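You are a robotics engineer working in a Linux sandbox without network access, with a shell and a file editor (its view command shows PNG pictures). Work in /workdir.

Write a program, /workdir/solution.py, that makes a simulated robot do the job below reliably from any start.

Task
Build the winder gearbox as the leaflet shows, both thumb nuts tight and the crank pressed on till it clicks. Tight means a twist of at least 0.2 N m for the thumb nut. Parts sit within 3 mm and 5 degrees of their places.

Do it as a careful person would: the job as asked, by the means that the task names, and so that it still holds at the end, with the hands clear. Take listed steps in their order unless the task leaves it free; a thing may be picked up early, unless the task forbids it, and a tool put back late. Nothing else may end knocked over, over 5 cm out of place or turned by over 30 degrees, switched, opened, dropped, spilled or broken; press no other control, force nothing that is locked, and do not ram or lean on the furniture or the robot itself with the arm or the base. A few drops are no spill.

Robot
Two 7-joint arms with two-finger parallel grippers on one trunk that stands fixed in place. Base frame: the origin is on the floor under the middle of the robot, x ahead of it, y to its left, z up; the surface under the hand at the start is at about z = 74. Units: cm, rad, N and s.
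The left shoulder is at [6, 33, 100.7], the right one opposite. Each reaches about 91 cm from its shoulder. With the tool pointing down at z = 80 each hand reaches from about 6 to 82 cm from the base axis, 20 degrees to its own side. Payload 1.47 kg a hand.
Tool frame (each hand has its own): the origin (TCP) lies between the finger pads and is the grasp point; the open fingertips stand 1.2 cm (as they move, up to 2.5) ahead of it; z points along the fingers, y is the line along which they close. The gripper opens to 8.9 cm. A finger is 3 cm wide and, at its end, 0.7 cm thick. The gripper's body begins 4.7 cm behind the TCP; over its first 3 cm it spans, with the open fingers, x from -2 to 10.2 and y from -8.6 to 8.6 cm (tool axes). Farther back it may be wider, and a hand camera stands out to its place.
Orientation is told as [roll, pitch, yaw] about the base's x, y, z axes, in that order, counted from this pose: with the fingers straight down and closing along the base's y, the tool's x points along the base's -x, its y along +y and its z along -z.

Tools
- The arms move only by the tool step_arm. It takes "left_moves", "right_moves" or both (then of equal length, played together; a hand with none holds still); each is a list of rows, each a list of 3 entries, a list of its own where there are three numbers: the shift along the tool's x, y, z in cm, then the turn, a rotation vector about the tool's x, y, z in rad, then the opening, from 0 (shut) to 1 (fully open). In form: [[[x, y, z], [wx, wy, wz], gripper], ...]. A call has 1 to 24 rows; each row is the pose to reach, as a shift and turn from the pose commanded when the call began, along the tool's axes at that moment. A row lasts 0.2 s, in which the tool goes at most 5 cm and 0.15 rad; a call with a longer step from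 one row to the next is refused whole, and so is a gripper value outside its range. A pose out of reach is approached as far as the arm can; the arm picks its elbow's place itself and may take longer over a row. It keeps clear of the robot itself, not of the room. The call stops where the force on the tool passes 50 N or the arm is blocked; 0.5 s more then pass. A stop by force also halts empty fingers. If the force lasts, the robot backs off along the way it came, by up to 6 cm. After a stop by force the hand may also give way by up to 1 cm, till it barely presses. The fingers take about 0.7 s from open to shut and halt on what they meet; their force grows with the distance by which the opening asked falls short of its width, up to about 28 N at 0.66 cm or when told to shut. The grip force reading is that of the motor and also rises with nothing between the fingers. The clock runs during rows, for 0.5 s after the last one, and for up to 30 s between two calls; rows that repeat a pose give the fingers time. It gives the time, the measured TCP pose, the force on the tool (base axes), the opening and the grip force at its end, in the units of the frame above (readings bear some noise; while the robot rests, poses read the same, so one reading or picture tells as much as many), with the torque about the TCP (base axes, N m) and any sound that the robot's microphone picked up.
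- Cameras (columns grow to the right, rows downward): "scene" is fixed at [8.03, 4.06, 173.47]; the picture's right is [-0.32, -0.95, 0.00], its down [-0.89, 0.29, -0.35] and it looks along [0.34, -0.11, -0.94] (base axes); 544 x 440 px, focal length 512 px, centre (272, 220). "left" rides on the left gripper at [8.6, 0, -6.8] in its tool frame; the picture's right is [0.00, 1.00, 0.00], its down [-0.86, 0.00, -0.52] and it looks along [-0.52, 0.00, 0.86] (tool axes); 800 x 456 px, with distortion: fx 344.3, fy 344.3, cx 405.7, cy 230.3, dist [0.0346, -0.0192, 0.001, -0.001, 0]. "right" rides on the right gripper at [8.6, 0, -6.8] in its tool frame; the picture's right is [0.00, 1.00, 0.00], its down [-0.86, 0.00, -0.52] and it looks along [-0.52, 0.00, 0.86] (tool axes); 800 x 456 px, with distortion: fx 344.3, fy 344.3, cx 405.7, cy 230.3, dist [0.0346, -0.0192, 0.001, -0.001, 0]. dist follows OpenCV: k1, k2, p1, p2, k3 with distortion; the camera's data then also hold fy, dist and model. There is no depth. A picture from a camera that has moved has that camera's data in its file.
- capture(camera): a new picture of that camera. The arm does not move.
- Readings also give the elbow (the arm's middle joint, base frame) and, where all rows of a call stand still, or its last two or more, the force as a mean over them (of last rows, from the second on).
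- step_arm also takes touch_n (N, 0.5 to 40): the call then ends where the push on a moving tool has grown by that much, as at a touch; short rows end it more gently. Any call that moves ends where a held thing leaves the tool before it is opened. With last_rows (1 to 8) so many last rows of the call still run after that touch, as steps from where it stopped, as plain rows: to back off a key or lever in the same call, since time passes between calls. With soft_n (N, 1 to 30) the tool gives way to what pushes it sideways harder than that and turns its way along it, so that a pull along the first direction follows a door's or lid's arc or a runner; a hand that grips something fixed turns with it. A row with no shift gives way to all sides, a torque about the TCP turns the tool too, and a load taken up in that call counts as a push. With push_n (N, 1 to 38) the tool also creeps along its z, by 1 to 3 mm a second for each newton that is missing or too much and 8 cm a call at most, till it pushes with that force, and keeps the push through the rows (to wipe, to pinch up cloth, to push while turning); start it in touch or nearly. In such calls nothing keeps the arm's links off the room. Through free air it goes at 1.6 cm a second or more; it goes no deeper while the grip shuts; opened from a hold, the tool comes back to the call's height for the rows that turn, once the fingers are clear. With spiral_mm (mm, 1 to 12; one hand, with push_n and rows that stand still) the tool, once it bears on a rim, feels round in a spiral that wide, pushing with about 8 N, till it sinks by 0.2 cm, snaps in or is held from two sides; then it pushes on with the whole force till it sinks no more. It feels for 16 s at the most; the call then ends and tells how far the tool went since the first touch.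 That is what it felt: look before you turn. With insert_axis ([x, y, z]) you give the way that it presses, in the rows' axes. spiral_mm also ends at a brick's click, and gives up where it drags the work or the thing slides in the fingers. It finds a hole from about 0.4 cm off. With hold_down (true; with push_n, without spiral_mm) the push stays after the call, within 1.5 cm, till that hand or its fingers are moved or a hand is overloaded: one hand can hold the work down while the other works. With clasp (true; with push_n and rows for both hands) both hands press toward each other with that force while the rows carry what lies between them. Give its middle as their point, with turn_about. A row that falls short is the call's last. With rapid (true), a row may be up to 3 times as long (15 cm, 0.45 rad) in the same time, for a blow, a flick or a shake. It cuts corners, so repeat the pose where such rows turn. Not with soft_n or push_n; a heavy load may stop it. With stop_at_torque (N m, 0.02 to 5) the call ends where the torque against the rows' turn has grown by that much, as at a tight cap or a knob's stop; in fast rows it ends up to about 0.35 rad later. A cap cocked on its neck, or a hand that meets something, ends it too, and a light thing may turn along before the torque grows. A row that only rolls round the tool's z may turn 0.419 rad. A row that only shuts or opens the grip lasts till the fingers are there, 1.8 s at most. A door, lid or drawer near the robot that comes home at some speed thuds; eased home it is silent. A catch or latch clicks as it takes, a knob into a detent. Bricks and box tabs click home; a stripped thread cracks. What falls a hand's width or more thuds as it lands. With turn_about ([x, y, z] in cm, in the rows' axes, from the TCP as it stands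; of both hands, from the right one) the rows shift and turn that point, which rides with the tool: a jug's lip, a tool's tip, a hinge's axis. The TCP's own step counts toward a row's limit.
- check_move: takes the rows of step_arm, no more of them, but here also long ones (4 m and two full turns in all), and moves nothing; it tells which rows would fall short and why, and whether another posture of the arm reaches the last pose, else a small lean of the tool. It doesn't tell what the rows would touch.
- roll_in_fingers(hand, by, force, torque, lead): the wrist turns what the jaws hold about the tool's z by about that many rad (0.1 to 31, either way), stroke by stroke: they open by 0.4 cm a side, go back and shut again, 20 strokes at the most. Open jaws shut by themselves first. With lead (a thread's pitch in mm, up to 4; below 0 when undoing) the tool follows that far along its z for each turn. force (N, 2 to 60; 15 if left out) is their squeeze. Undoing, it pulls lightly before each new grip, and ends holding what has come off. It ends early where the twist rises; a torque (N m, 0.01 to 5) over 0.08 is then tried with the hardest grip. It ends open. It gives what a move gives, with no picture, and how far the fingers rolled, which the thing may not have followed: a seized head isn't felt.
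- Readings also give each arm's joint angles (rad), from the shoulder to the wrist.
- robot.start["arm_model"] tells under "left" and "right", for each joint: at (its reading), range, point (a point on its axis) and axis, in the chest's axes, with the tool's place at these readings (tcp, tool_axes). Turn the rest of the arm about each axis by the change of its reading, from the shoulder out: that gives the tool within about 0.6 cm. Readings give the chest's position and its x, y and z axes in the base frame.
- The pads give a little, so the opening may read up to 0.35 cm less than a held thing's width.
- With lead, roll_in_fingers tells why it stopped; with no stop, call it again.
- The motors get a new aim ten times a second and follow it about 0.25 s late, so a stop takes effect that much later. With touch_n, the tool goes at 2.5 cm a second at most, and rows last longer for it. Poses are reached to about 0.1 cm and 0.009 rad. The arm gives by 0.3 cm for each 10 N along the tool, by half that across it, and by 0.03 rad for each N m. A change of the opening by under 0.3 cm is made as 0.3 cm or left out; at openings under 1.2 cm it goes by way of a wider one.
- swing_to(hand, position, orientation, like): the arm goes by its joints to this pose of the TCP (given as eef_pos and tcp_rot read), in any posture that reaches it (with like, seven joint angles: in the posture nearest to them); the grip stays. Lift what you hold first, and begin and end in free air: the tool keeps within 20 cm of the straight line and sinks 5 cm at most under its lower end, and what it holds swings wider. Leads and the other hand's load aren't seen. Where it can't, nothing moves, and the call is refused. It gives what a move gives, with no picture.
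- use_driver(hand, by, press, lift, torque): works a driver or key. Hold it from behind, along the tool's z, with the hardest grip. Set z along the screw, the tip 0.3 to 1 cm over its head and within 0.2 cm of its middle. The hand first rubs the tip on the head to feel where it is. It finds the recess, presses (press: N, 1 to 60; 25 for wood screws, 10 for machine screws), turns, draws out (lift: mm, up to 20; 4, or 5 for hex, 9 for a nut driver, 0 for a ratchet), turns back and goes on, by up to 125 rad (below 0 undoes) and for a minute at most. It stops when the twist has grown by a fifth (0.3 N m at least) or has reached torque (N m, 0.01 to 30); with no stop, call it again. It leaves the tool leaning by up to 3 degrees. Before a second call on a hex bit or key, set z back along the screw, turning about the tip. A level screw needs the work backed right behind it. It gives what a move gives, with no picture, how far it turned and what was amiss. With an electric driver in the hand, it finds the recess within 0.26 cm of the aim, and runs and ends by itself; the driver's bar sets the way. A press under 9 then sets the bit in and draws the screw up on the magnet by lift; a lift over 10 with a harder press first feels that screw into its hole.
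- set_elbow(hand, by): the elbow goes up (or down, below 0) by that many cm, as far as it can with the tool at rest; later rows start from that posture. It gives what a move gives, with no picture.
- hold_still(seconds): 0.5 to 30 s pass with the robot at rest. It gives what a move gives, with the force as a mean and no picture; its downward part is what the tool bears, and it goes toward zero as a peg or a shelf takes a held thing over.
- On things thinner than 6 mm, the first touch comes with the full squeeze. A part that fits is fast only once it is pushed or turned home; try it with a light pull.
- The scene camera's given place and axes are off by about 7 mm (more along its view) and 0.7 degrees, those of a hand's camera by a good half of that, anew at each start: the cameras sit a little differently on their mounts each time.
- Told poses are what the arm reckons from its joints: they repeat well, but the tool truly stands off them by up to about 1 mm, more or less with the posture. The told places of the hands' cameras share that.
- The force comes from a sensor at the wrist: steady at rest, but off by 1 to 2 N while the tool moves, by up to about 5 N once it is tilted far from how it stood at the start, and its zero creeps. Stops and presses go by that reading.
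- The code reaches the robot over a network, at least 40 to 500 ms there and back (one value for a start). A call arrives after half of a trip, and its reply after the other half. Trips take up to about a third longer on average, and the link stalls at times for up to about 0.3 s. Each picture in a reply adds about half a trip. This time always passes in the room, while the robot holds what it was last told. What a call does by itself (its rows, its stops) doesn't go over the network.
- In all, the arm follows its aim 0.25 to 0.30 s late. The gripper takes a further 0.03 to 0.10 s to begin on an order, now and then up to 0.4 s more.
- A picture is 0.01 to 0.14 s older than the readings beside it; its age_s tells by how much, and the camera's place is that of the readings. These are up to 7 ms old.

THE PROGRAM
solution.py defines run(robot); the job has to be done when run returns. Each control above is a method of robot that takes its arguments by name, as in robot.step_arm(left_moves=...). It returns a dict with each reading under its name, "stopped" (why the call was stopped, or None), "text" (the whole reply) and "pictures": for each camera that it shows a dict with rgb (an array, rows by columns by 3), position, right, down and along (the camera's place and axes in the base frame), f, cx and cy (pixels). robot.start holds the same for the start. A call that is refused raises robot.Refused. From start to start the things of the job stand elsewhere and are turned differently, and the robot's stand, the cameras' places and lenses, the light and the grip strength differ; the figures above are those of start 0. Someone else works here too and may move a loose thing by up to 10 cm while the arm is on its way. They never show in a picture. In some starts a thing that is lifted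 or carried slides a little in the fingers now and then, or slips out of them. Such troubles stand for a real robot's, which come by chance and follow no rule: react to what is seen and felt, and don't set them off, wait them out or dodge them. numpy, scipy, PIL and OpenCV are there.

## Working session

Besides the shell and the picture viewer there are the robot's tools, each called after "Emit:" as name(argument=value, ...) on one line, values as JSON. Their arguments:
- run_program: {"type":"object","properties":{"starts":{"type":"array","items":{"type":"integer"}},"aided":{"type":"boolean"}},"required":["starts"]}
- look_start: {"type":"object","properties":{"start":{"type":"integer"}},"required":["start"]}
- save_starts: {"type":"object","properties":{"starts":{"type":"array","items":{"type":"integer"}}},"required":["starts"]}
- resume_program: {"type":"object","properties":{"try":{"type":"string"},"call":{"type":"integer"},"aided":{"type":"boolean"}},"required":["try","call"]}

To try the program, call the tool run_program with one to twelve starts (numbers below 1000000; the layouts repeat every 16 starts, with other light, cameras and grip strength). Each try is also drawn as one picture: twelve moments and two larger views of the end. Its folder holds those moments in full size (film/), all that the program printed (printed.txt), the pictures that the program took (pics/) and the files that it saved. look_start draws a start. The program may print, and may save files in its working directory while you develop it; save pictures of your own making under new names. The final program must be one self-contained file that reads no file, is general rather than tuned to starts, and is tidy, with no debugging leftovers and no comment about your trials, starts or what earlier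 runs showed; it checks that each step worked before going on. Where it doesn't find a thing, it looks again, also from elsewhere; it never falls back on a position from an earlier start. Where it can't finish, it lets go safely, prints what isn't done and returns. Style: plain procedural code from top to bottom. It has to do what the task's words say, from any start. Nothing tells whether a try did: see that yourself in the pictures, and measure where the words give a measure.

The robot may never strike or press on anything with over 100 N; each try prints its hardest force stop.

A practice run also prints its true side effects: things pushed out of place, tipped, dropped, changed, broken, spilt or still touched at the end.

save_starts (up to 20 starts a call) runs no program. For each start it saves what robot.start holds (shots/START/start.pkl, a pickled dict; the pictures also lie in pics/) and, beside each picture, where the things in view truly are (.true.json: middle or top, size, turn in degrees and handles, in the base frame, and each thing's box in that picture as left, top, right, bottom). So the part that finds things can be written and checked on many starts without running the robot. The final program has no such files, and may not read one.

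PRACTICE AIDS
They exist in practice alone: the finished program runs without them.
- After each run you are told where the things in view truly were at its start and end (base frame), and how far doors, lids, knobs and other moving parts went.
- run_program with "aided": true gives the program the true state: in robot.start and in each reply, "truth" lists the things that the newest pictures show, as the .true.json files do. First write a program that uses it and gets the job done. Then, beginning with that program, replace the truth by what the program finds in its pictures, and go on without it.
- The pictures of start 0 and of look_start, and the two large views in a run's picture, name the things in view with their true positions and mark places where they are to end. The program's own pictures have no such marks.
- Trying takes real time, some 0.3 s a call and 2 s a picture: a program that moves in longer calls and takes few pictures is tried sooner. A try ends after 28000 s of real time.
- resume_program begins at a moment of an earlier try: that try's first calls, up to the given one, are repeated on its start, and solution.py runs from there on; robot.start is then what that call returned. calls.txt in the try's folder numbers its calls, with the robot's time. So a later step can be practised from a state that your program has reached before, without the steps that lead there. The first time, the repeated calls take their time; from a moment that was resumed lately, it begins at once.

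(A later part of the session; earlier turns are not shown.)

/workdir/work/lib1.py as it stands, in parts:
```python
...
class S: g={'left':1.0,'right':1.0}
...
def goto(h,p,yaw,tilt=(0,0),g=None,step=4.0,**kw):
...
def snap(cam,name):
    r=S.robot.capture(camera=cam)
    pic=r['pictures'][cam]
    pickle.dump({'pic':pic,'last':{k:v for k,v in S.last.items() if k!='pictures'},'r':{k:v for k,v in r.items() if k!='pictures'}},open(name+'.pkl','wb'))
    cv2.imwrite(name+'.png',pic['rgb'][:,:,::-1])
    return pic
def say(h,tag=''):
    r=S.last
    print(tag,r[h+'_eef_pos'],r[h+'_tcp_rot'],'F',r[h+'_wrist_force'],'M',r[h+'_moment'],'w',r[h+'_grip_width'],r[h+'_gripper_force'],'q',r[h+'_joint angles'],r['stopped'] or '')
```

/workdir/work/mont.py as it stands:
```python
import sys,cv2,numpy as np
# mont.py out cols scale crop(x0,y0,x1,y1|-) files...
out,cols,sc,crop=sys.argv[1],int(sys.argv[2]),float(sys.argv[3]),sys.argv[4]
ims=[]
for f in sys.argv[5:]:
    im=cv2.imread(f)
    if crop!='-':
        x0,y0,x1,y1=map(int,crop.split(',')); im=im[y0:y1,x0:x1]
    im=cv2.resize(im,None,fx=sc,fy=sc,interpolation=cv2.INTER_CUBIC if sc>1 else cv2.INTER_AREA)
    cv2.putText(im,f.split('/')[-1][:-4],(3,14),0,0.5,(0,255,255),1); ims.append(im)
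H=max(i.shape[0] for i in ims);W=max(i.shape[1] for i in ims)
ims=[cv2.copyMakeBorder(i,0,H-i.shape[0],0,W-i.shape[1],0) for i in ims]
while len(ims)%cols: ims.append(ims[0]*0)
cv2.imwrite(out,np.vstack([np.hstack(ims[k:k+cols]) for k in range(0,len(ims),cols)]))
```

Emit:
run_program(starts=[0])

```text
start 0: the program ran to its end; ended at 104 s after 84 calls; force stops 0; side effects: none; picture: runs/005_start0/film.png
truly, at the start (base frame, cm): crank gear middle [67.8, 23.0, 77.9], turned 9.0 degrees; double gear middle [48.2, 28.7, 77.0], turned 162.0 degrees; spool pinion middle [47.5, 18.3, 77.3], turned -5.0 degrees; ball bearing middle [32.3, -27.7, 74.4], turned 153.0 degrees; ball bearing middle [38.7, -14.9, 74.4], turned 76.0 degrees; ball bearing middle [32.0, -36.5, 74.4], turned 152.0 degrees; ball bearing middle [45.0, -31.0, 74.4], turned 55.0 degrees; ball bearing middle [52.0, -26.3, 74.4], turned -136.0 degrees; ball bearing middle [57.5, -9.4, 74.4], turned -51.0 degrees; bearing plate middle [37.5, 11.9, 74.4], turned -92.0 degrees; spacer tube middle [37.5, -6.1, 76.0], turned 173.0 degrees; spacer tube middle [57.5, 12.7, 76.0], turned 134.0 degrees; thumb nut middle [28.1, -6.1, 74.6], turned -164.0 degrees; thumb nut middle [47.9, -43.2, 74.6], turned -137.0 degrees; crank middle [32.7, 27.9, 74.9], turned -94.0 degrees; gear holder middle [47.3, 16.4, 74.7], turned -87.0 degrees
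truly, at the end (base frame, cm): crank gear middle [67.8, 23.0, 77.9], turned 9.0 degrees; double gear middle [48.2, 28.7, 77.0], turned 162.0 degrees; spool pinion middle [47.5, 18.3, 77.3], turned -5.0 degrees; ball bearing middle [32.3, -27.7, 74.4], turned 153.0 degrees; ball bearing middle [39.6, -23.0, 74.4], turned 63.0 degrees; ball bearing middle [45.0, -31.0, 74.4], turned 55.0 degrees; ball bearing middle [52.0, -26.3, 74.4], turned -136.0 degrees; ball bearing middle [57.5, -9.4, 74.4], turned -51.0 degrees; bearing plate middle [37.5, 11.9, 74.4], turned -92.0 degrees; spacer tube middle [37.5, -6.1, 76.0], turned 173.0 degrees; spacer tube middle [57.5, 12.7, 76.0], turned 134.0 degrees; thumb nut middle [28.1, -6.1, 74.6], turned -164.0 degrees; crank middle [32.7, 27.9, 74.9], turned -94.0 degrees; gearbox base middle [48.5, -7.0, 77.8], turned -90.0 degrees; red bracket middle [44.0, 36.2, 75.0], turned -98.0 degrees; brown mailer right inner wall middle [39.5, 44.8, 74.1], turned to 0.0 degrees (shut 90.0, open 0.0)
truly, parts that move: brown mailer right inner wall turns from 90 (shut) to 0 (open) degrees: 0 at the start, 0 to 0 on the way, 0 at the end
row's line, as far along as the tool got
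touch 0.8 [40.05, -21.01, 75.85] [-0.002, 0.002, 1.567] F [0.2, 0.1, 0.2] M [0.01, 0.01, 0.0] w 7.07 0.1 q [-1.714, -0.223, 2.129, 2.628, 0.456, 0.435, 1.583] stopped in row 16 (right hand): the force on the tool changed by as much as was asked; the commanded pose now lies on the row's line, as far along as the tool got
touch 0.6 [40.03, -21.06, 76.24] [-0.004, 0.0, 1.574] F [0.3, 0.1, 0.4] M [0.0, 0.04, 0.01] w 5.27 0.1 q [-1.667, -0.209, 2.077, 2.632, 0.436, 0.44, 1.588] stopped in row 12 (right hand): the force on the tool changed by as much as was asked; the commanded pose now lies on the row's line, as far along as the tool got
touch 0.45 [40.06, -21.01, 76.41] [-0.004, 0.0, 1.574] F [0.3, 0.3, 0.3] M [-0.03, 0.04, 0.0] w 4.0 0.0 q [-1.628, -0.215, 2.04, 2.63, 0.452, 0.45, 1.578] stopped in row 10 (right hand): the force on the tool changed by as much as was asked; the commanded pose now lies on the row's line, as far along as the tool got
touch 0.3 [40.07, -20.91, 77.3] [-0.002, -0.005, 1.576] F [-0.2, -0.4, 1.0] M [-0.02, 0.01, 0.02] w 2.68 0.7 q [-1.504, -0.201, 1.909, 2.63, 0.431, 0.48, 1.59] stopped in row 3 (right hand): the force on the tool changed by as much as was asked; the commanded pose now lies on the row's line, as far along as the tool got
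touch 0.15 [40.12, -20.95, 77.32] [0.002, 0.004, 1.565] F [0.2, -0.4, 0.4] M [0.01, 0.03, 0.03] w 1.28 0.1 q [-1.525, -0.197, 1.927, 2.625, 0.403, 0.482, 1.623] stopped in row 3 (right hand): the force on the tool changed by as much as was asked; the commanded pose now lies on the row's line, as far along as the tool got
touch 0.0 [40.01, -20.91, 77.21] [0.002, 0.003, 1.574] F [-0.1, 0.1, 0.3] M [0.01, -0.02, 0.02] w 0.0 22.9 q [-1.471, -0.234, 1.887, 2.623, 0.478, 0.496, 1.564] stopped in row 2 (right hand): the force on the tool changed by as much as was asked; the commanded pose now lies on the row's line, as far along as the tool got
0.02 [39.92, -21.01, 80.0] [0.0, -0.005, 1.566]
0.02 [39.92, -21.02, 80.0] [0.0, -0.005, 1.566]
0.02 [40.06, -20.99, 80.01] [0.0, -0.005, 1.566]
0.05 [40.05, -21.0, 80.0] [0.0, -0.005, 1.566]
0.05 [40.1, -20.89, 79.98] [0.0, -0.005, 1.566]
0.1 [40.25, -20.8, 80.01] [0.0, -0.005, 1.566]
-0.02 [40.25, -20.79, 80.01] [0.0, -0.005, 1.566]
-0.02 [40.24, -20.8, 80.01] [0.0, -0.005, 1.566]
-0.05 [40.08, -20.87, 80.0] [0.0, -0.005, 1.564]
-0.05 [40.04, -20.94, 80.03] [0.0, -0.005, 1.566]
-0.1 [40.0, -21.02, 80.0] [0.0, -0.005, 1.566]
```

```bash
cd /workdir; head -20 runs/005_start0/printed.txt | cut -c1-250
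```

```text
 [34.89, 38.02, 102.93] [-0.003, -0.002, 0.496] F [-0.1, 0.1, -0.3] M [0.0, -0.01, 0.0] w 8.87 0.0 q [0.374, -0.717, -0.403, 2.421, -0.264, 1.4, -2.538] 
 [43.99, -24.97, 99.99] [0.004, 0.0, 0.899] F [0.0, 0.0, 0.1] M [0.0, 0.0, 0.0] w 8.87 0.1 q [-0.681, -0.422, 0.77, 2.234, 0.311, 1.239, 2.18] 
0 [48.55, -7.04, 88.0] [-0.004, 0.003, 0.904] F [0.2, 0.1, 0.3] M [-0.02, 0.02, 0.01] w 8.87 0.0 q [-0.398, 0.356, 1.018, 2.047, -0.38, 0.941, 3.061] 
1 [48.45, -7.0, 87.99] [-0.003, 0.002, 1.567] F [-0.1, 0.2, -0.1] M [-0.03, -0.01, 0.01] w 8.87 0.0 q [-0.431, 0.368, 1.056, 2.053, -0.405, 0.939, 2.416] 
2 [48.48, -3.04, 86.99] [0.004, 0.398, 1.575] F [-0.5, 0.7, -0.1] M [-0.09, -0.05, 0.03] w 8.87 0.2 q [0.105, 0.625, 0.808, 1.651, -0.689, 1.44, 2.684] 
3 [48.28, -8.7, 88.86] [-0.007, -0.288, 1.581] F [0.2, -0.4, -0.2] M [0.06, 0.02, 0.02] w 8.87 0.0 q [-0.857, 0.314, 1.33, 2.238, -0.073, 0.696, 2.054] stopped in row 6 (right hand): the arm was blocked (forearm on something outside); the commanded p
4 [48.49, -6.99, 87.97] [0.002, 0.002, 2.302] F [-0.3, 0.3, 0.0] M [-0.02, -0.04, 0.0] w 8.87 0.1 q [-0.506, 0.438, 1.152, 2.04, -0.489, 0.972, 1.737] 
5 [48.45, -6.98, 88.02] [0.0, -0.002, 3.14] F [-0.2, 0.1, -0.1] M [0.0, -0.03, 0.0] w 8.87 0.0 q [-0.606, 0.576, 1.299, 2.026, -0.649, 1.047, 1.009] 
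6 [45.52, -7.07, 84.97] [0.0, -0.002, 3.136] F [-0.1, -0.1, 0.0] M [0.02, -0.01, 0.01] w 8.87 0.1 q [-0.627, 0.552, 1.293, 2.154, -0.672, 0.942, 1.066] 
7 [48.49, -2.0, 88.0] [0.002, 0.004, -3.14] F [0.2, -0.4, -0.2] M [0.04, 0.01, 0.0] w 8.87 0.2 q [-0.4, 0.63, 1.208, 1.909, -0.677, 1.086, 1.087] 
8 [48.42, -9.04, 91.88] [-0.01, 0.01, -3.14] F [0.1, -0.1, -0.1] M [0.0, 0.0, 0.01] w 8.87 0.1 q [-0.768, 0.452, 1.412, 2.046, -0.515, 1.063, 0.887] stopped in row 3 (right hand): the arm was blocked (forearm on something outside); the commanded pose
9 [48.52, -7.0, 88.02] [0.0, 0.503, 3.138] F [-0.3, 0.4, 1.2] M [-0.05, 0.04, -0.02] w 8.87 0.2 q [-0.653, 0.129, 1.246, 2.381, -0.979, 0.468, 1.405] 
10 [48.48, -6.97, 88.01] [0.0, -0.002, -2.297] F [-0.2, 0.1, 0.1] M [0.0, -0.02, 0.01] w 8.87 0.2 q [-0.627, 0.637, 1.344, 2.016, -0.716, 1.087, 0.206] 
11 [48.42, -6.86, 88.09] [0.0, 0.0, -2.174] F [-0.1, -0.2, 0.0] M [0.04, -0.03, 0.01] w 8.87 0.0 q [-0.641, 0.668, 1.372, 2.016, -0.747, 1.103, 0.105] stopped in row 3 (right hand): the arm was blocked (forearm on something outside); the commanded po
12 [48.13, -6.83, 87.93] [0.019, 0.0, -2.038] F [0.0, 0.2, 0.2] M [-0.04, -0.01, 0.0] w 8.87 0.0 q [-0.632, 0.623, 1.351, 2.039, -0.728, 1.07, -0.033] stopped in row 3 (right hand): the arm was blocked (forearm on something outside); the commanded po
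13 [48.16, -6.38, 88.3] [0.021, -0.005, -1.573] F [-0.2, -0.4, 0.1] M [0.04, -0.04, 0.0] w 8.87 0.1 q [-0.628, 0.637, 1.367, 2.026, -0.742, 1.086, -0.485] stopped in row 5 (right hand): the arm was blocked (forearm on something outside); the commande
14 [48.2, -6.2, 88.65] [0.014, -0.021, -1.046] F [-0.2, 0.2, -0.1] M [-0.03, -0.02, 0.01] w 8.87 0.0 q [-0.628, 0.661, 1.386, 2.012, -0.766, 1.115, -0.993] stopped in row 6 (right hand): the arm was blocked; the commanded pose is now the measured one
15 [49.15, -6.22, 87.44] [0.002, -0.018, -0.597] F [-0.5, 0.0, 0.0] M [0.0, -0.08, 0.01] w 8.87 0.0 q [-0.586, 0.689, 1.332, 1.988, -0.784, 1.103, -1.45] stopped in row 5 (right hand): the arm was blocked (forearm on something outside); the commanded
 [39.96, -21.02, 80.0] [0.005, -0.002, 1.573] F [-0.2, 0.4, 0.1] M [-0.03, -0.03, 0.02] w 8.87 0.1 q [-1.728, 0.065, 2.051, 2.634, -0.106, 0.545, 1.986] 
touch 1.0 [40.0, -21.01, 75.25] [-0.002, 0.0, 1.573] F [0.1, 0.1, 0.3] M [-0.01, 0.05, 0.02] w 8.87 0.0 q [-1.847, -0.215, 2.26, 2.632, 0.431, 0.403, 1.593] stopped in row 22 (right hand): the force on the tool changed by as much as was asked; the co
```

```bash
cd /workdir; cat > work/a.py <<'E'
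import json,pickle,cv2,numpy as np
rows={}
for s in range(16):
    for c in ('left','right'):
        t=json.load(open(f'shots/{s}/pics/000_{c}.true.json'))
        im=pickle.load(open(f'shots/{s}/start.pkl','rb'))['pictures'][c]['rgb'][:,:,::-1]
        im=cv2.copyMakeBorder(im,50,50,50,50,0)
        seen=set()
        for th in t['things']:
            if 'box' not in th or th['name'] in ('bearing plate','gear holder','gearbox base') or th['name'] in seen: continue
            b=th['box']
            if b[0]<0 or b[1]<0 or b[2]>800 or b[3]>400: continue
            seen.add(th['name'])
            u,v=(b[0]+b[2])//2+50,(b[1]+b[3])//2+50
            r=24 if th['name'] in('ball bearing','thumb nut','spacer tube') else 36
            x=cv2.resize(im[v-r:v+r,u-r:u+r],(80,80),interpolation=cv2.INTER_CUBIC); cv2.putText(x,f'{s}{c[0]}',(0,10),0,0.35,(255,255,255))
            rows.setdefault(th['name'],[]).append(x)
out=[]
for k,v in rows.items():
    v=v[:20]; v+= [v[0]*0]*(20-len(v)); out.append(np.hstack(v))
cv2.imwrite('work/m.png',np.vstack(out))
E
python3 work/a.py; cd runs/005_start0;  python3 ../../work/mont.py ../../work/m2.png 3 0.66 - cal1.png cal5.png cal6.png fing100.png fing30.png fing0.png
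```

```text
(no output)
```

View /workdir/work/m.png

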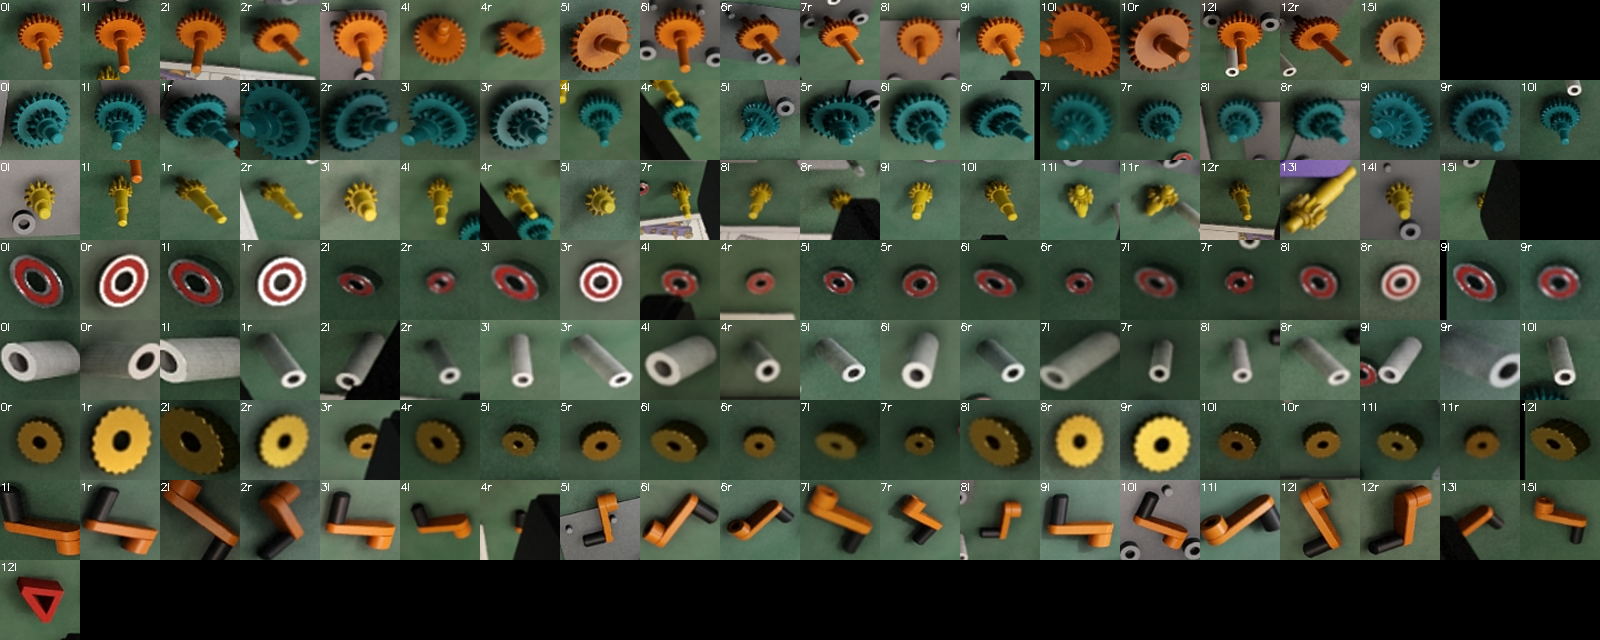

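View /workdir/work/m2.png

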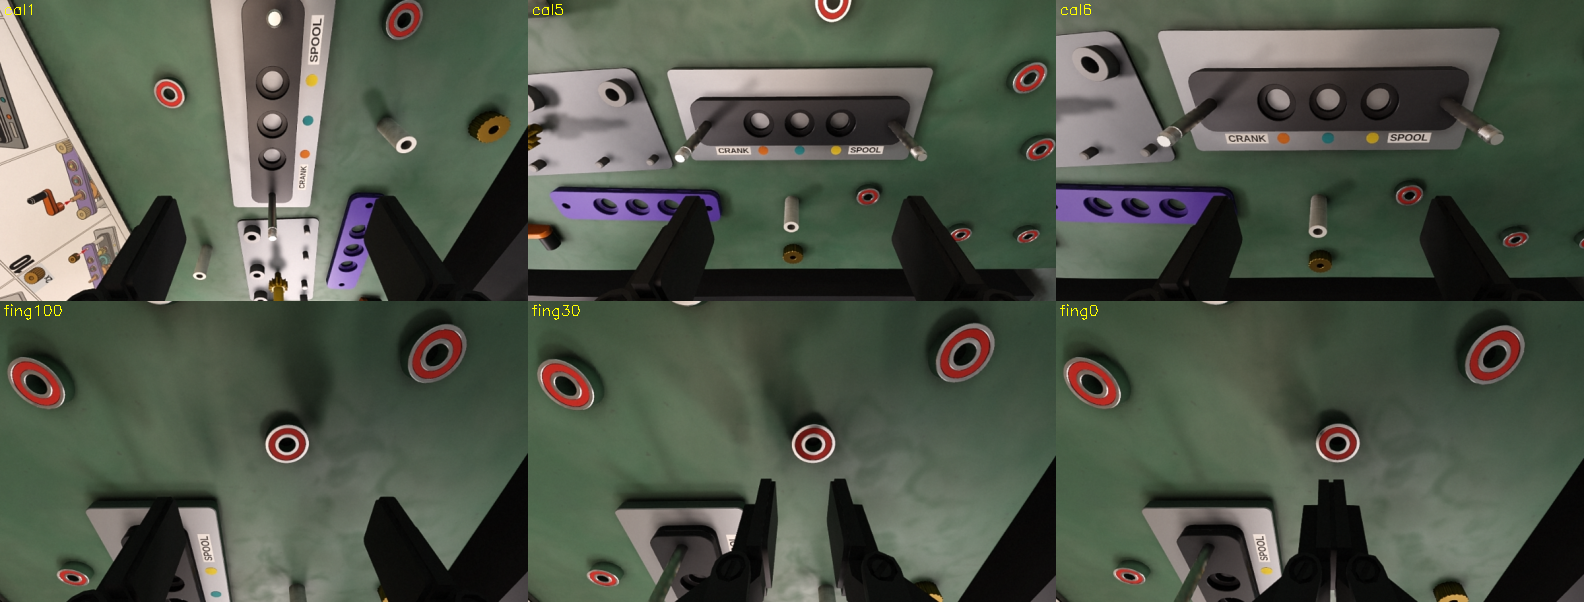

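```bash
cd /workdir; cat > work/cal_off.py <<'E'
import pickle,cv2,numpy as np,sys
from scipy.spatial.transform import Rotation as Rot
from scipy.optimize import least_squares
def load(f): return pickle.load(open(f,'rb'))['pic']
def camof(pic,c=np.zeros(6)):
    A=np.array([pic['right'],pic['down'],pic['along']]).T
    U,_,V=np.linalg.svd(A); A=U@V
    return np.array(pic['position'])+A@c[:3], A@Rot.from_rotvec(c[3:6]).as_matrix()
def proj(pic,cam,P,fs=1):
    X=(np.asarray(P,float)-cam[0])@cam[1]; x=X[...,0]/X[...,2]; y=X[...,1]/X[...,2]
    k1,k2,p1,p2,k3=pic.get('dist',np.zeros(5)); r2=x*x+y*y; g=1+k1*r2+k2*r2**2+k3*r2**3
    return np.stack([(x*g+2*p1*x*y+p2*(r2+2*x*x))*pic['f']*fs+pic['cx'],(y*g+p1*(r2+2*y*y)+2*p2*x*y)*pic['f']*fs+pic['cy']],-1)
def ray(pic,cam,uv):
    K=np.array([[pic['f'],0,pic['cx']],[0,pic['f'],pic['cy']],[0,0,1]])
    x=cv2.undistortPoints(np.array(uv,float).reshape(-1,1,2),K,np.array(pic.get('dist',np.zeros(5)))).reshape(-1,2)
    return np.c_[x,np.ones(len(x))]@cam[1].T
def onplane(pic,cam,uv,z):
    d=ray(pic,cam,uv); return cam[0]+d*((z-cam[0][2])/d[:,2:])
def rect(pic,cam,c,half,z,res=0.02):
    g=np.arange(-half,half+1e-9,res); X,Y=np.meshgrid(c[0]+g,c[1]+g)
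    uv=proj(pic,cam,np.stack([X,Y,X*0+z],-1)).astype(np.float32)
    ok=uv[...,0].min()>0 and uv[...,0].max()<799 and uv[...,1].min()>0 and uv[...,1].max()<455
    return cv2.remap(pic['rgb'].astype(np.float32),uv[...,0],uv[...,1],cv2.INTER_LINEAR),X,Y,ok
def blob(pic,cam,c,z,w,half):
    for it in range(3):
        im,X,Y,ok=rect(pic,cam,c,half,z)
        f=im@np.array(w,np.float32); bg=np.median(f[np.hypot(X-c[0],Y-c[1])>half*0.8]); top=np.percentile(f,92)
        m=np.clip((f-bg)/(top-bg)*2.5-0.75,0,1)*(np.hypot(X-c[0],Y-c[1])<half)
        c=np.array([(m*X).sum(),(m*Y).sum()])/m.sum()
    return proj(pic,cam,[c[0],c[1],z]),m.sum()*0.0004,ok and top-bg>25
if __name__=='__main__':
    pics=[load(f'runs/005_start0/cal{k}.pkl') for k in range(16)]
    F=[([45.1,-10.6,74.8],[.5,.5,-1],0.8),([45.1,-7,74.8],[-1,.5,.5],0.8),([45.1,-3.4,74.8],[1,0,-1],0.8)]+[([x,y,74.8],[1,-1,0],1.5) for x,y in[(57.5,-9.4),(52,-26.3),(45,-31)]]
    c=np.zeros(6); P=np.array([f[0] for f in F])
    for rnd in range(3):
        obs=[]
        for k,p in enumerate(pics):
            cam=camof(p,c)
            for j,f in enumerate(F):
                uv,a,ok=blob(p,cam,P[j,:2],P[j,2],f[1],f[2])
                if ok and ((0.6<a<1.3) if j<3 else (1.3<a<2.8)): obs.append((k,j,uv,a))
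        def res(x,fs=False):
            return np.concatenate([proj(pics[k],camof(pics[k],x[:6]),x[7:].reshape(-1,3)[j],1+x[6]*fs)-uv for k,j,uv,a in obs]+[[x[6]*(not fs)]])
        s=least_squares(res,np.r_[c,0,P.ravel()],loss='soft_l1',f_scale=0.5); c=s.x[:6]; P=s.x[7:].reshape(-1,3)
        print(len(obs),np.round(c,4),'rms',np.median(np.abs(s.fun)))
    print(np.round(P,3)); print([round(np.median([o[3] for o in obs if o[1]==j]),3) for j in range(6)])
    r=s.fun[:-1].reshape(-1,2)
    for k in range(16): print(k,[(o[1],tuple(np.round(r[i],1))) for i,o in enumerate(obs) if o[0]==k].__repr__().replace('np.float64',''))
    s2=least_squares(res,s.x,loss='soft_l1',f_scale=0.5,args=(True,)); print(np.round(s2.x[:7],4),np.median(np.abs(s2.fun)),s2.x[7:10])
    np.save('work/c_right0.npy',c)
E
python3 work/cal_off.py
```

```text
66 [-0.2909  0.1378  0.3368 -0.0023 -0.0035  0.001 ] rms 0.10965844901534183
66 [-0.291   0.1376  0.3368 -0.0023 -0.0035  0.001 ] rms 0.1099847199308357
66 [-0.291   0.1376  0.3368 -0.0023 -0.0035  0.001 ] rms 0.11024059252756047
[[ 45.083 -10.621  75.046]
 [ 45.081  -6.979  75.051]
 [ 45.088  -3.338  75.049]
 [ 57.449  -9.389  74.777]
 [ 51.847 -26.468  74.63 ]
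 [ 44.883 -30.98   74.848]]
[np.float32(0.772), np.float32(0.743), np.float32(0.755), np.float32(2.276), np.float32(2.26), np.float32(2.33)]
0 [(0, ((-0.1), (-0.2))), (1, ((-0.1), (-0.1))), (2, ((-0.0), (-0.0))), (3, ((-0.2), (-0.1)))]
1 [(0, ((-0.2), (-0.0))), (1, ((-0.3), (0.1))), (2, ((-0.3), (0.1))), (3, ((-0.3), (-0.2)))]
2 [(0, ((0.4), (0.1))), (1, ((0.3), (0.1))), (2, ((0.4), (0.0))), (3, ((0.4), (0.1)))]
3 [(0, ((-0.3), (0.5))), (1, ((-0.1), (0.4))), (2, ((-0.2), (0.4))), (3, ((-0.0), (0.3)))]
4 [(0, ((0.1), (-0.1))), (1, ((0.2), (-0.1))), (2, ((0.1), (-0.1)))]
5 [(0, ((-0.2), (-0.1))), (1, ((-0.1), (-0.1))), (2, ((-0.1), (-0.1)))]
6 [(0, ((0.1), (-0.0))), (1, ((0.1), (-0.0))), (2, ((0.1), (0.0)))]
7 [(0, ((0.0), (-0.1))), (1, ((0.0), (-0.1))), (2, ((0.1), (-0.2)))]
8 [(0, ((0.0), (0.0))), (1, ((0.1), (-0.0))), (2, ((0.0), (-0.0))), (4, ((0.2), (0.2))), (5, ((-0.1), (0.4)))]
9 [(0, ((-0.0), (-0.0))), (1, ((0.0), (-0.0))), (2, ((-0.1), (-0.0))), (3, ((-0.1), (0.2))), (4, ((-0.2), (0.6))), (5, ((-0.0), (0.1)))]
10 [(0, ((0.3), (-0.0))), (1, ((0.4), (-0.1))), (2, ((0.3), (-0.2))), (3, ((0.4), (-0.1))), (5, ((5.2), (-1.4)))]
11 [(0, ((-0.0), (-0.1))), (1, ((-0.0), (0.0))), (2, ((0.0), (0.1))), (3, ((-0.3), (0.0)))]
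12 [(0, ((-0.2), (0.2))), (1, ((-0.2), (0.2))), (2, ((-0.1), (0.2))), (3, ((-0.2), (0.1))), (4, ((5.2), (-0.3)))]
13 [(0, ((-0.1), (-0.1))), (1, ((-0.1), (-0.1))), (2, ((-0.1), (-0.1))), (3, ((-0.0), (-0.1)))]
14 [(0, ((-0.0), (0.3))), (1, ((-0.0), (0.3))), (2, ((-0.1), (0.3))), (3, ((0.1), (0.2)))]
15 [(0, ((-0.0), (-0.4))), (1, ((0.0), (-0.4))), (2, ((0.0), (-0.4))), (3, ((0.1), (-0.1))), (5, ((-0.2), (0.0)))]
[-0.2926  0.1387  0.3961 -0.0023 -0.0034  0.0009 -0.0027] 0.11142466489246772 [ 45.08437547 -10.6195069   75.04924942]/workdir/work/cal_off.py:28: RuntimeWarning: invalid value encountered in divide
  m=np.clip((f-bg)/(top-bg)*2.5-0.75,0,1)*(np.hypot(X-c[0],Y-c[1])<half)
numpy/_core/fromnumeric.py:3860: RuntimeWarning: Mean of empty slice.
  return _methods._mean(a, axis=axis, dtype=dtype,
numpy/_core/_methods.py:144: RuntimeWarning: invalid value encountered in divide
  ret = ret.dtype.type(ret / rcount)
/workdir/work/cal_off.py:28: RuntimeWarning: divide by zero encountered in divide
  m=np.clip((f-bg)/(top-bg)*2.5-0.75,0,1)*(np.hypot(X-c[0],Y-c[1])<half)
```

```bash
cd /workdir; cat > work/meas.py <<'E'
import sys; sys.path.insert(0,'work')
from cal_off import *
c=np.load('work/c_right0.npy')
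def ortho(p,cam,o,ex,ey,xr,yr,res,gain=1.0):
    xs=np.arange(xr[0],xr[1],res); ys=np.arange(yr[0],yr[1],res); X,Y=np.meshgrid(xs,ys)
    P=np.array(o)+X[...,None]*np.array(ex)+Y[...,None]*np.array(ey)
    uv=proj(p,cam,P).astype(np.float32)
    im=cv2.remap(p['rgb'][:,:,::-1].copy(),uv[...,0],uv[...,1],cv2.INTER_CUBIC)
    im=(255*(im/255.)**gain).astype(np.uint8)
    for x in range(int(np.ceil(xr[0])),int(xr[1])+1):
        u=int(round((x-xr[0])/res)); cv2.putText(im,str(x),(u+2,12),0,0.4,(0,255,255))
        for y in range(int(np.ceil(yr[0])),int(yr[1])+1):
            v=int(round((y-yr[0])/res)); cv2.drawMarker(im,(u,v),(0,255,255),0,5,1)
    for y in range(int(np.ceil(yr[0])),int(yr[1])+1):
        v=int(round((y-yr[0])/res)); cv2.putText(im,str(y),(2,v-2),0,0.4,(0,255,255))
    return im
if __name__=='__main__':
    out=[]
    p=load('runs/003_start0/base_top.pkl'); cam=camof(p,c)
    out.append(ortho(p,cam,[48.5,-6.98,75.0],[0,1,0],[1,0,0],(-12,12),(-5,5),0.016,0.7)[::1])
    out.append(ortho(p,cam,[48.5,-6.98,75.9],[0,1,0],[1,0,0],(-12,12),(-3,3),0.016,0.6))
    p=load('runs/003_start0/base_side.pkl'); cam=camof(p,c)
    out.append(ortho(p,cam,[48.5,-6.98,74],[0,1,0],[0,0,1],(-12,12),(0,8.5),0.016,0.6))
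    cv2.imwrite('work/m.png',np.vstack(out))
E
python3 work/meas.py; grep -ho '"name": "gearbox base"[^}]*}' shots/*/pics/*.true.json | sort -u | cut -c1-150 | uniq | head -20;  grep -ho '"name": "gearbox leaflet"[^}]*}' shots/*/pics/*.true.json | sort -u | cut -c1-150 | uniq | head -20
```

```text
"name": "gearbox base", "centre": [48.5, -7.0, 77.8], "size": [22.0, 9.0, 7.5], "yaw": -90.0, "tilt": 0, "foot_top_z": [74.0, 81.5], "box": [225, 150,
"name": "gearbox base", "centre": [48.5, -7.0, 77.8], "size": [22.0, 9.0, 7.5], "yaw": -90.0, "tilt": 0, "foot_top_z": [74.0, 81.5], "box": [262, 151,
"name": "gearbox base", "centre": [48.5, -7.0, 77.8], "size": [22.0, 9.0, 7.5], "yaw": -90.0, "tilt": 0, "foot_top_z": [74.0, 81.5], "box": [515, 117,
"name": "gearbox base", "centre": [53.5, -12.0, 77.8], "size": [22.0, 9.0, 7.5], "yaw": -90.0, "tilt": 0, "foot_top_z": [74.0, 81.5], "box": [159, 146
"name": "gearbox base", "centre": [53.5, -12.0, 77.8], "size": [22.0, 9.0, 7.5], "yaw": -90.0, "tilt": 0, "foot_top_z": [74.0, 81.5], "box": [252, 194
"name": "gearbox base", "centre": [53.5, -12.0, 77.8], "size": [22.0, 9.0, 7.5], "yaw": -90.0, "tilt": 0, "foot_top_z": [74.0, 81.5], "box": [522, 216
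"name": "gearbox base", "centre": [53.5, -17.0, 77.8], "size": [22.0, 9.0, 7.5], "yaw": -90.0, "tilt": 0, "foot_top_z": [74.0, 81.5], "box": [132, 141
"name": "gearbox base", "centre": [53.5, -17.0, 77.8], "size": [22.0, 9.0, 7.5], "yaw": -90.0, "tilt": 0, "foot_top_z": [74.0, 81.5], "box": [190, 179
"name": "gearbox base", "centre": [53.5, -17.0, 77.8], "size": [22.0, 9.0, 7.5], "yaw": -90.0, "tilt": 0, "foot_top_z": [74.0, 81.5], "box": [470, 168
"name": "gearbox base", "centre": [53.5, -7.0, 77.8], "size": [22.0, 9.0, 7.5], "yaw": -90.0, "tilt": 0, "foot_top_z": [74.0, 81.5], "box": [109, 162,
"name": "gearbox base", "centre": [53.5, -7.0, 77.8], "size": [22.0, 9.0, 7.5], "yaw": -90.0, "tilt": 0, "foot_top_z": [74.0, 81.5], "box": [248, 142,
"name": "gearbox base", "centre": [53.5, -7.0, 77.8], "size": [22.0, 9.0, 7.5], "yaw": -90.0, "tilt": 0, "foot_top_z": [74.0, 81.5], "box": [417, 274,
"name": "gearbox base", "centre": [63.5, -7.0, 77.8], "size": [22.0, 9.0, 7.5], "yaw": -90.0, "tilt": 0, "foot_top_z": [74.0, 81.5], "box": [169, 184,
"name": "gearbox base", "centre": [63.5, -7.0, 77.8], "size": [22.0, 9.0, 7.5], "yaw": -90.0, "tilt": 0, "foot_top_z": [74.0, 81.5], "box": [244, 251,
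"name": "gearbox base", "centre": [63.5, -7.0, 77.8], "size": [22.0, 9.0, 7.5], "yaw": -90.0, "tilt": 0, "foot_top_z": [74.0, 81.5], "box": [507, 249,
"name": "gearbox base", "centre": [68.5, -12.0, 77.8], "size": [22.0, 9.0, 7.5], "yaw": -90.0, "tilt": 0, "foot_top_z": [74.0, 81.5], "box": [158, 283
"name": "gearbox base", "centre": [68.5, -12.0, 77.8], "size": [22.0, 9.0, 7.5], "yaw": -90.0, "tilt": 0, "foot_top_z": [74.0, 81.5], "box": [272, 189
"name": "gearbox base", "centre": [68.5, -12.0, 77.8], "size": [22.0, 9.0, 7.5], "yaw": -90.0, "tilt": 0, "foot_top_z": [74.0, 81.5], "box": [409, 276
"name": "gearbox base", "centre": [68.5, -7.0, 77.8], "size": [22.0, 9.0, 7.5], "yaw": -90.0, "tilt": 0, "foot_top_z": [74.0, 81.5], "box": [196, 286,
"name": "gearbox base", "centre": [68.5, -7.0, 77.8], "size": [22.0, 9.0, 7.5], "yaw": -90.0, "tilt": 0, "foot_top_z": [74.0, 81.5], "box": [214, 201,
```

View /workdir/work/m.png

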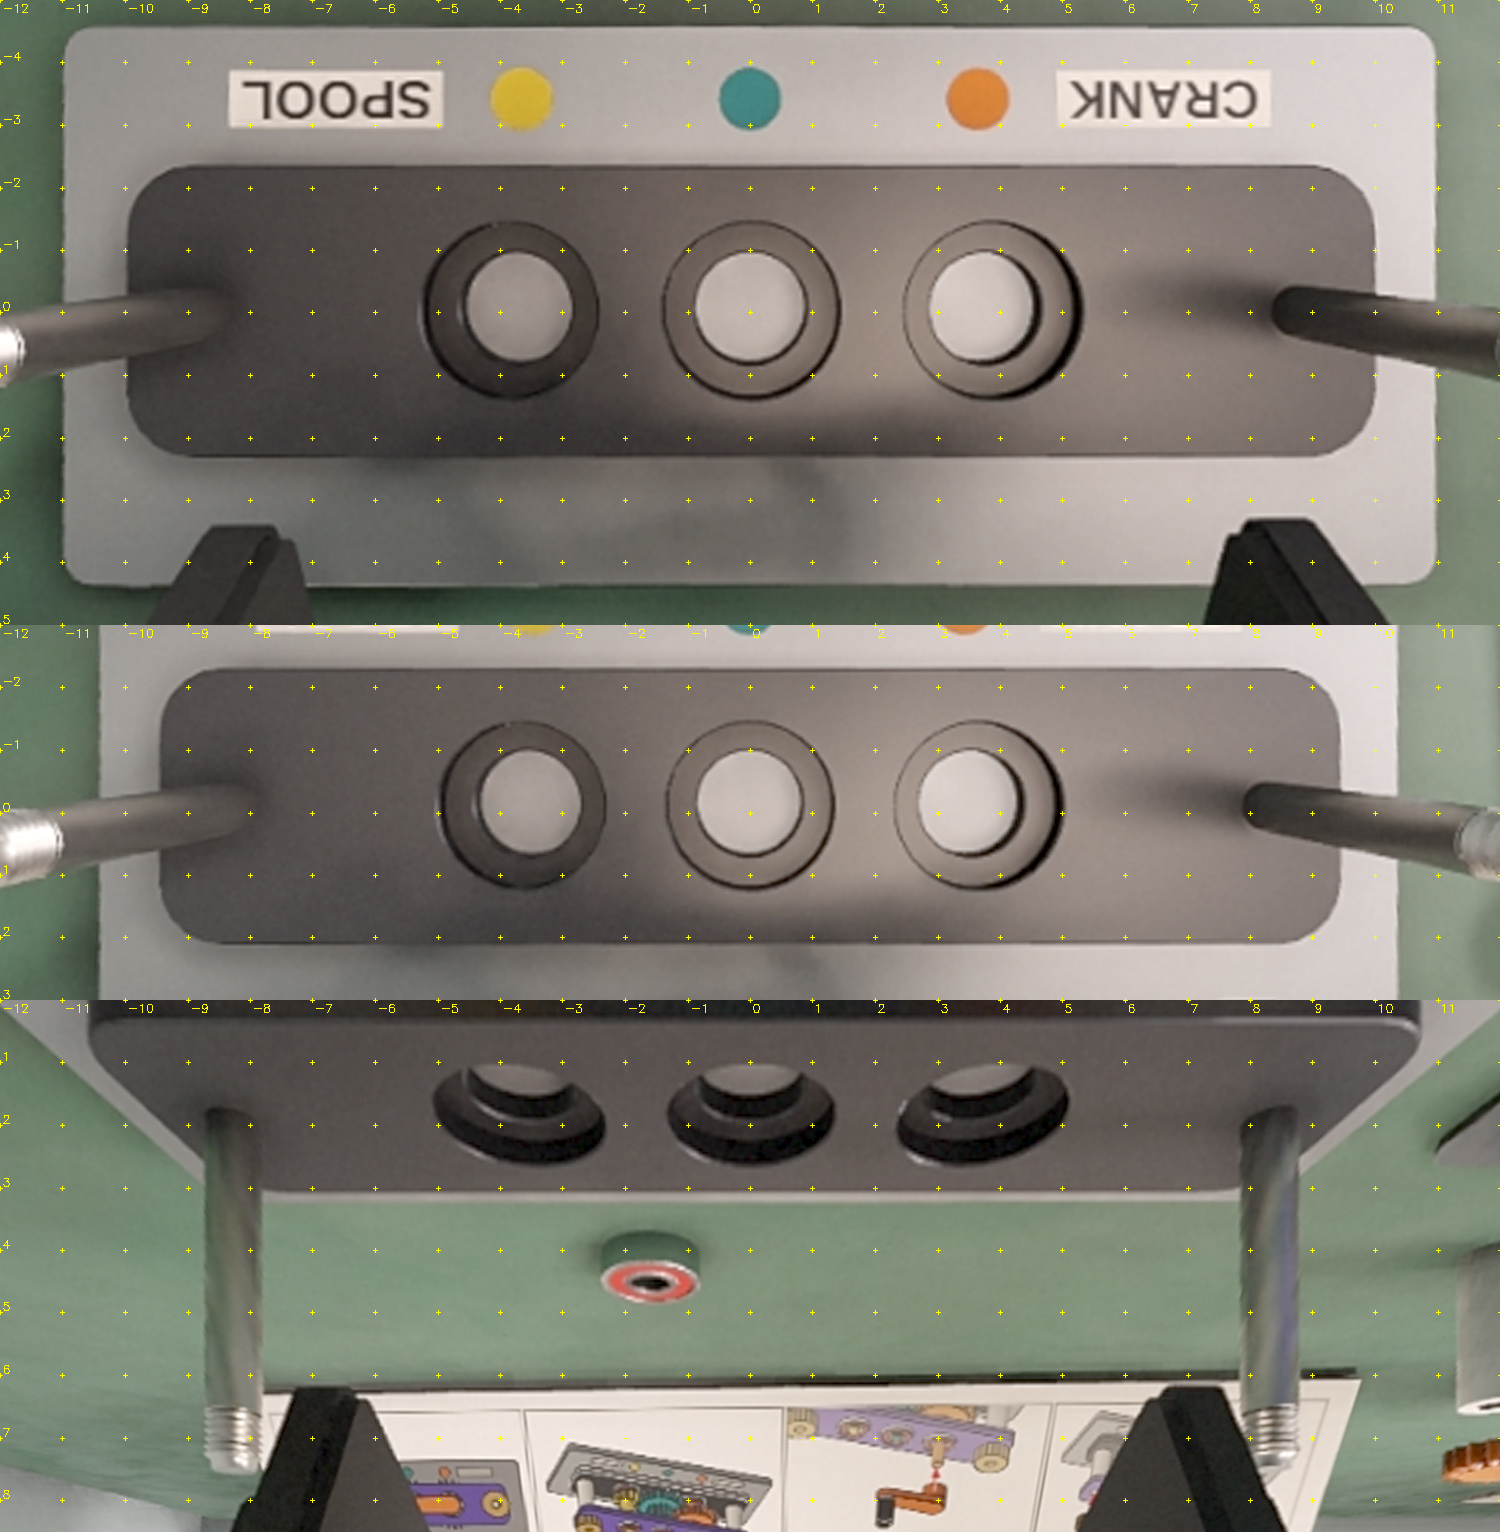

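```bash
cd /workdir; cat > work/a.py <<'E'
import sys; sys.path.insert(0,'work')
from cal_off import *
d=pickle.load(open('shots/0/start.pkl','rb'))
def fk(d,h,q):
    m=d['arm_model'][h]; R=np.eye(3); t=np.array(d['chest position'],float); pts=[];ax=[]
    for i in range(7):
        a=np.array(m['axis'][i]); p=np.array(m['point'][i]); pts.append(R@p+t); ax.append(R@a)
        M=Rot.from_rotvec(a/np.linalg.norm(a)*(q[i]-m['at'][i])).as_matrix(); t=t+R@(p-M@p); R=R@M
    return np.array(pts),np.array(ax),R@np.array(m['tcp'])+t,R@np.array(m['tool_axes']).T
np.set_printoptions(precision=2,suppress=True,linewidth=200)
for h in('left','right'):
    P,A,t,R=fk(d,h,np.zeros(7)); print(h,P.tolist().__len__()); print(np.c_[P,A]); print(t,R)
for q in [[-0.857, 0.314, 1.33, 2.238, -0.073, 0.696, 2.054],[-0.768, 0.452, 1.412, 2.046, -0.515, 1.063, 0.887],[-0.641, 0.668, 1.372, 2.016, -0.747, 1.103, 0.105],[-0.586, 0.689, 1.332, 1.988, -0.784, 1.103, -1.45]]:
    P,A,t,R=fk(d,'right',q); print(P[3],A[3],t)
p=d['pictures']['right']; cam=camof(p,np.load('work/c_right0.npy'))
print(onplane(p,cam,[(222,0),(270,210),(315,425),(447,425),(447,291),(762,282)],74))
# overlay
ims=[]
for s,h in[(8,'left'),(5,'left'),(13,'right'),(1,'right')]:
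    d=pickle.load(open(f'shots/{s}/start.pkl','rb')); p=d['pictures']['scene']; cam=camof(p); im=cv2.resize(p['rgb'][:,:,::-1],None,fx=1.5,fy=1.5)
    for h in('left','right'):
        P,A,t,R=fk(d,h,d[h+'_joint angles'])
        uv=lambda X: tuple((proj(p,cam,X)*1.5).astype(int))
        Q=list(P)+[t]
        for a,b in zip(Q,Q[1:]): cv2.line(im,uv(a),uv(b),(0,0,255),1)
        for i in(1,3,5):
            for k in(-10,-5,5,10): cv2.circle(im,uv(P[i]+A[i]*k),3,(255,0,0) if k>0 else (0,160,0),-1)
    ims.append(im)
cv2.imwrite('work/m.png',np.vstack([np.hstack(ims[:2]),np.hstack(ims[2:])]))
E
python3 work/a.py
```

```text
left 7
[[  6.    33.   100.69   0.     0.    -1.  ]
 [  6.    33.   100.69  -0.     1.     0.  ]
 [  6.    33.01 129.99  -0.     0.    -1.  ]
 [ 11.25  33.   129.99  -0.     1.     0.  ]
 [  3.5   33.   164.24  -0.     0.    -1.  ]
 [  3.5   33.   164.24  -0.     1.     0.  ]
 [ -4.1   33.   173.93   0.     0.    -1.  ]]
[ -4.1   33.01 188.91] [[-1.  0. -0.]
 [-0. -1. -0.]
 [-0. -0.  1.]]
right 7
[[  6.   -33.   100.69   0.     0.     1.  ]
 [  6.   -33.   100.69  -0.     1.     0.  ]
 [  6.   -33.   129.99   0.     0.     1.  ]
 [ 11.26 -33.01 129.99  -0.     1.    -0.  ]
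 [  3.51 -33.   164.24   0.    -0.     1.  ]
 [  3.51 -33.   164.24  -0.     1.     0.  ]
 [ -4.08 -33.01 173.94   0.    -0.     1.  ]]
[ -4.08 -33.02 188.92] [[-1.  0.  0.]
 [-0. -1. -0.]
 [ 0. -0.  1.]]
[ 16.56 -37.4  128.17] [-0.42  0.85  0.3 ] [48.29 -8.68 88.87]
[ 19.35 -38.68 126.68] [-0.53  0.73  0.43] [48.47 -9.09 91.88]
[ 24.28 -40.21 123.05] [-0.5   0.62  0.61] [48.43 -6.87 88.12]
[ 25.15 -39.58 122.52] [-0.49  0.61  0.62] [49.17 -6.2  87.43]
[[ 34.58 -48.42  74.  ]
 [ 55.79 -48.61  74.  ]
 [101.84 -49.37  74.  ]
 [101.91 -24.32  74.  ]
 [ 68.77 -26.24  74.  ]
 [ 66.98  16.76  74.  ]]
```

View /workdir/work/m.png

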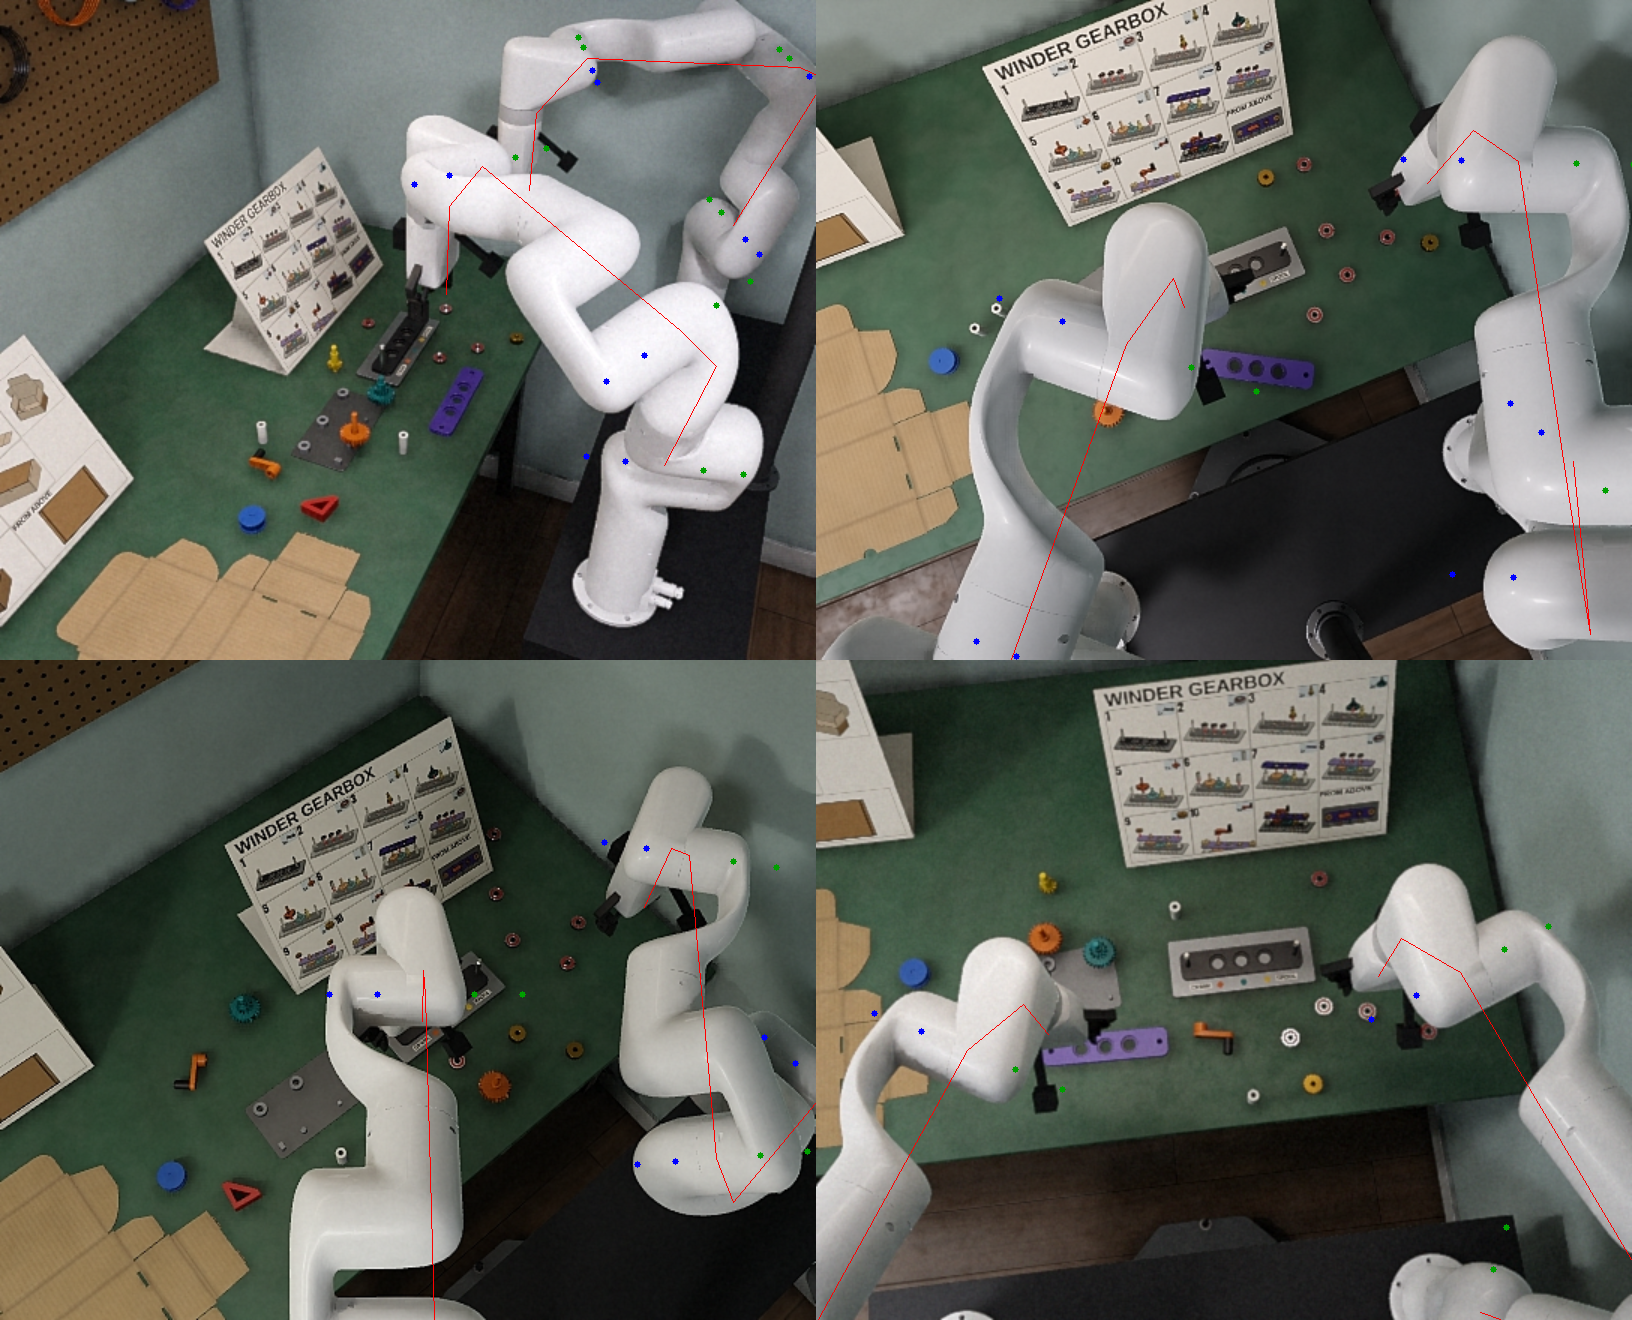

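```bash
cd /workdir; cat work/lib1.py > solution.py; cat >> solution.py <<'E'
def run(robot):
    S.robot=robot; S.last=robot.start
    goto('right',[44,-30,104],0.3)
    h='left'
    goto(h,[44,10,100],0.3); say(h)
    k=0
    for yaw,off,z,tilt in [(0,(0,0),88,(0,0)),(0.8,(0,0),88,(0,0)),(1.57,(0,0),88,(0,0)),(2.3,(0,0),88,(0,0)),(3.14,(0,0),88,(0,0)),(3.14,(-3,0),85,(0,0)),(3.14,(0,5),88,(0,0)),(3.14,(0,0),88,(0,-0.5)),(-2.3,(0,0),88,(0,0)),(-1.57,(0,0),88,(0,0)),(-1.57,(0,-3),88,(-0.4,0))]:
        goto(h,[48.5+off[0],-7+off[1],z],yaw,tilt); say(h,k); snap(h,f'cal{k}'); k+=1
    goto(h,[44,25,100],1.0)
    # right hand shown to the left camera
    for g in (1.0,0.3):
      for nm,yaw in (('a',1.57),('b',3.14)):
        goto('right',[44,-12,98],yaw,g=g); say('right')
        if nm=='a' and g==1.0:
            goto(h,[44,7,104],-1.4+6.283,(-0.9,0)); say(h)
        snap(h,f'grip{nm}{int(g*10)}')
E
```

```text
(no output)
```

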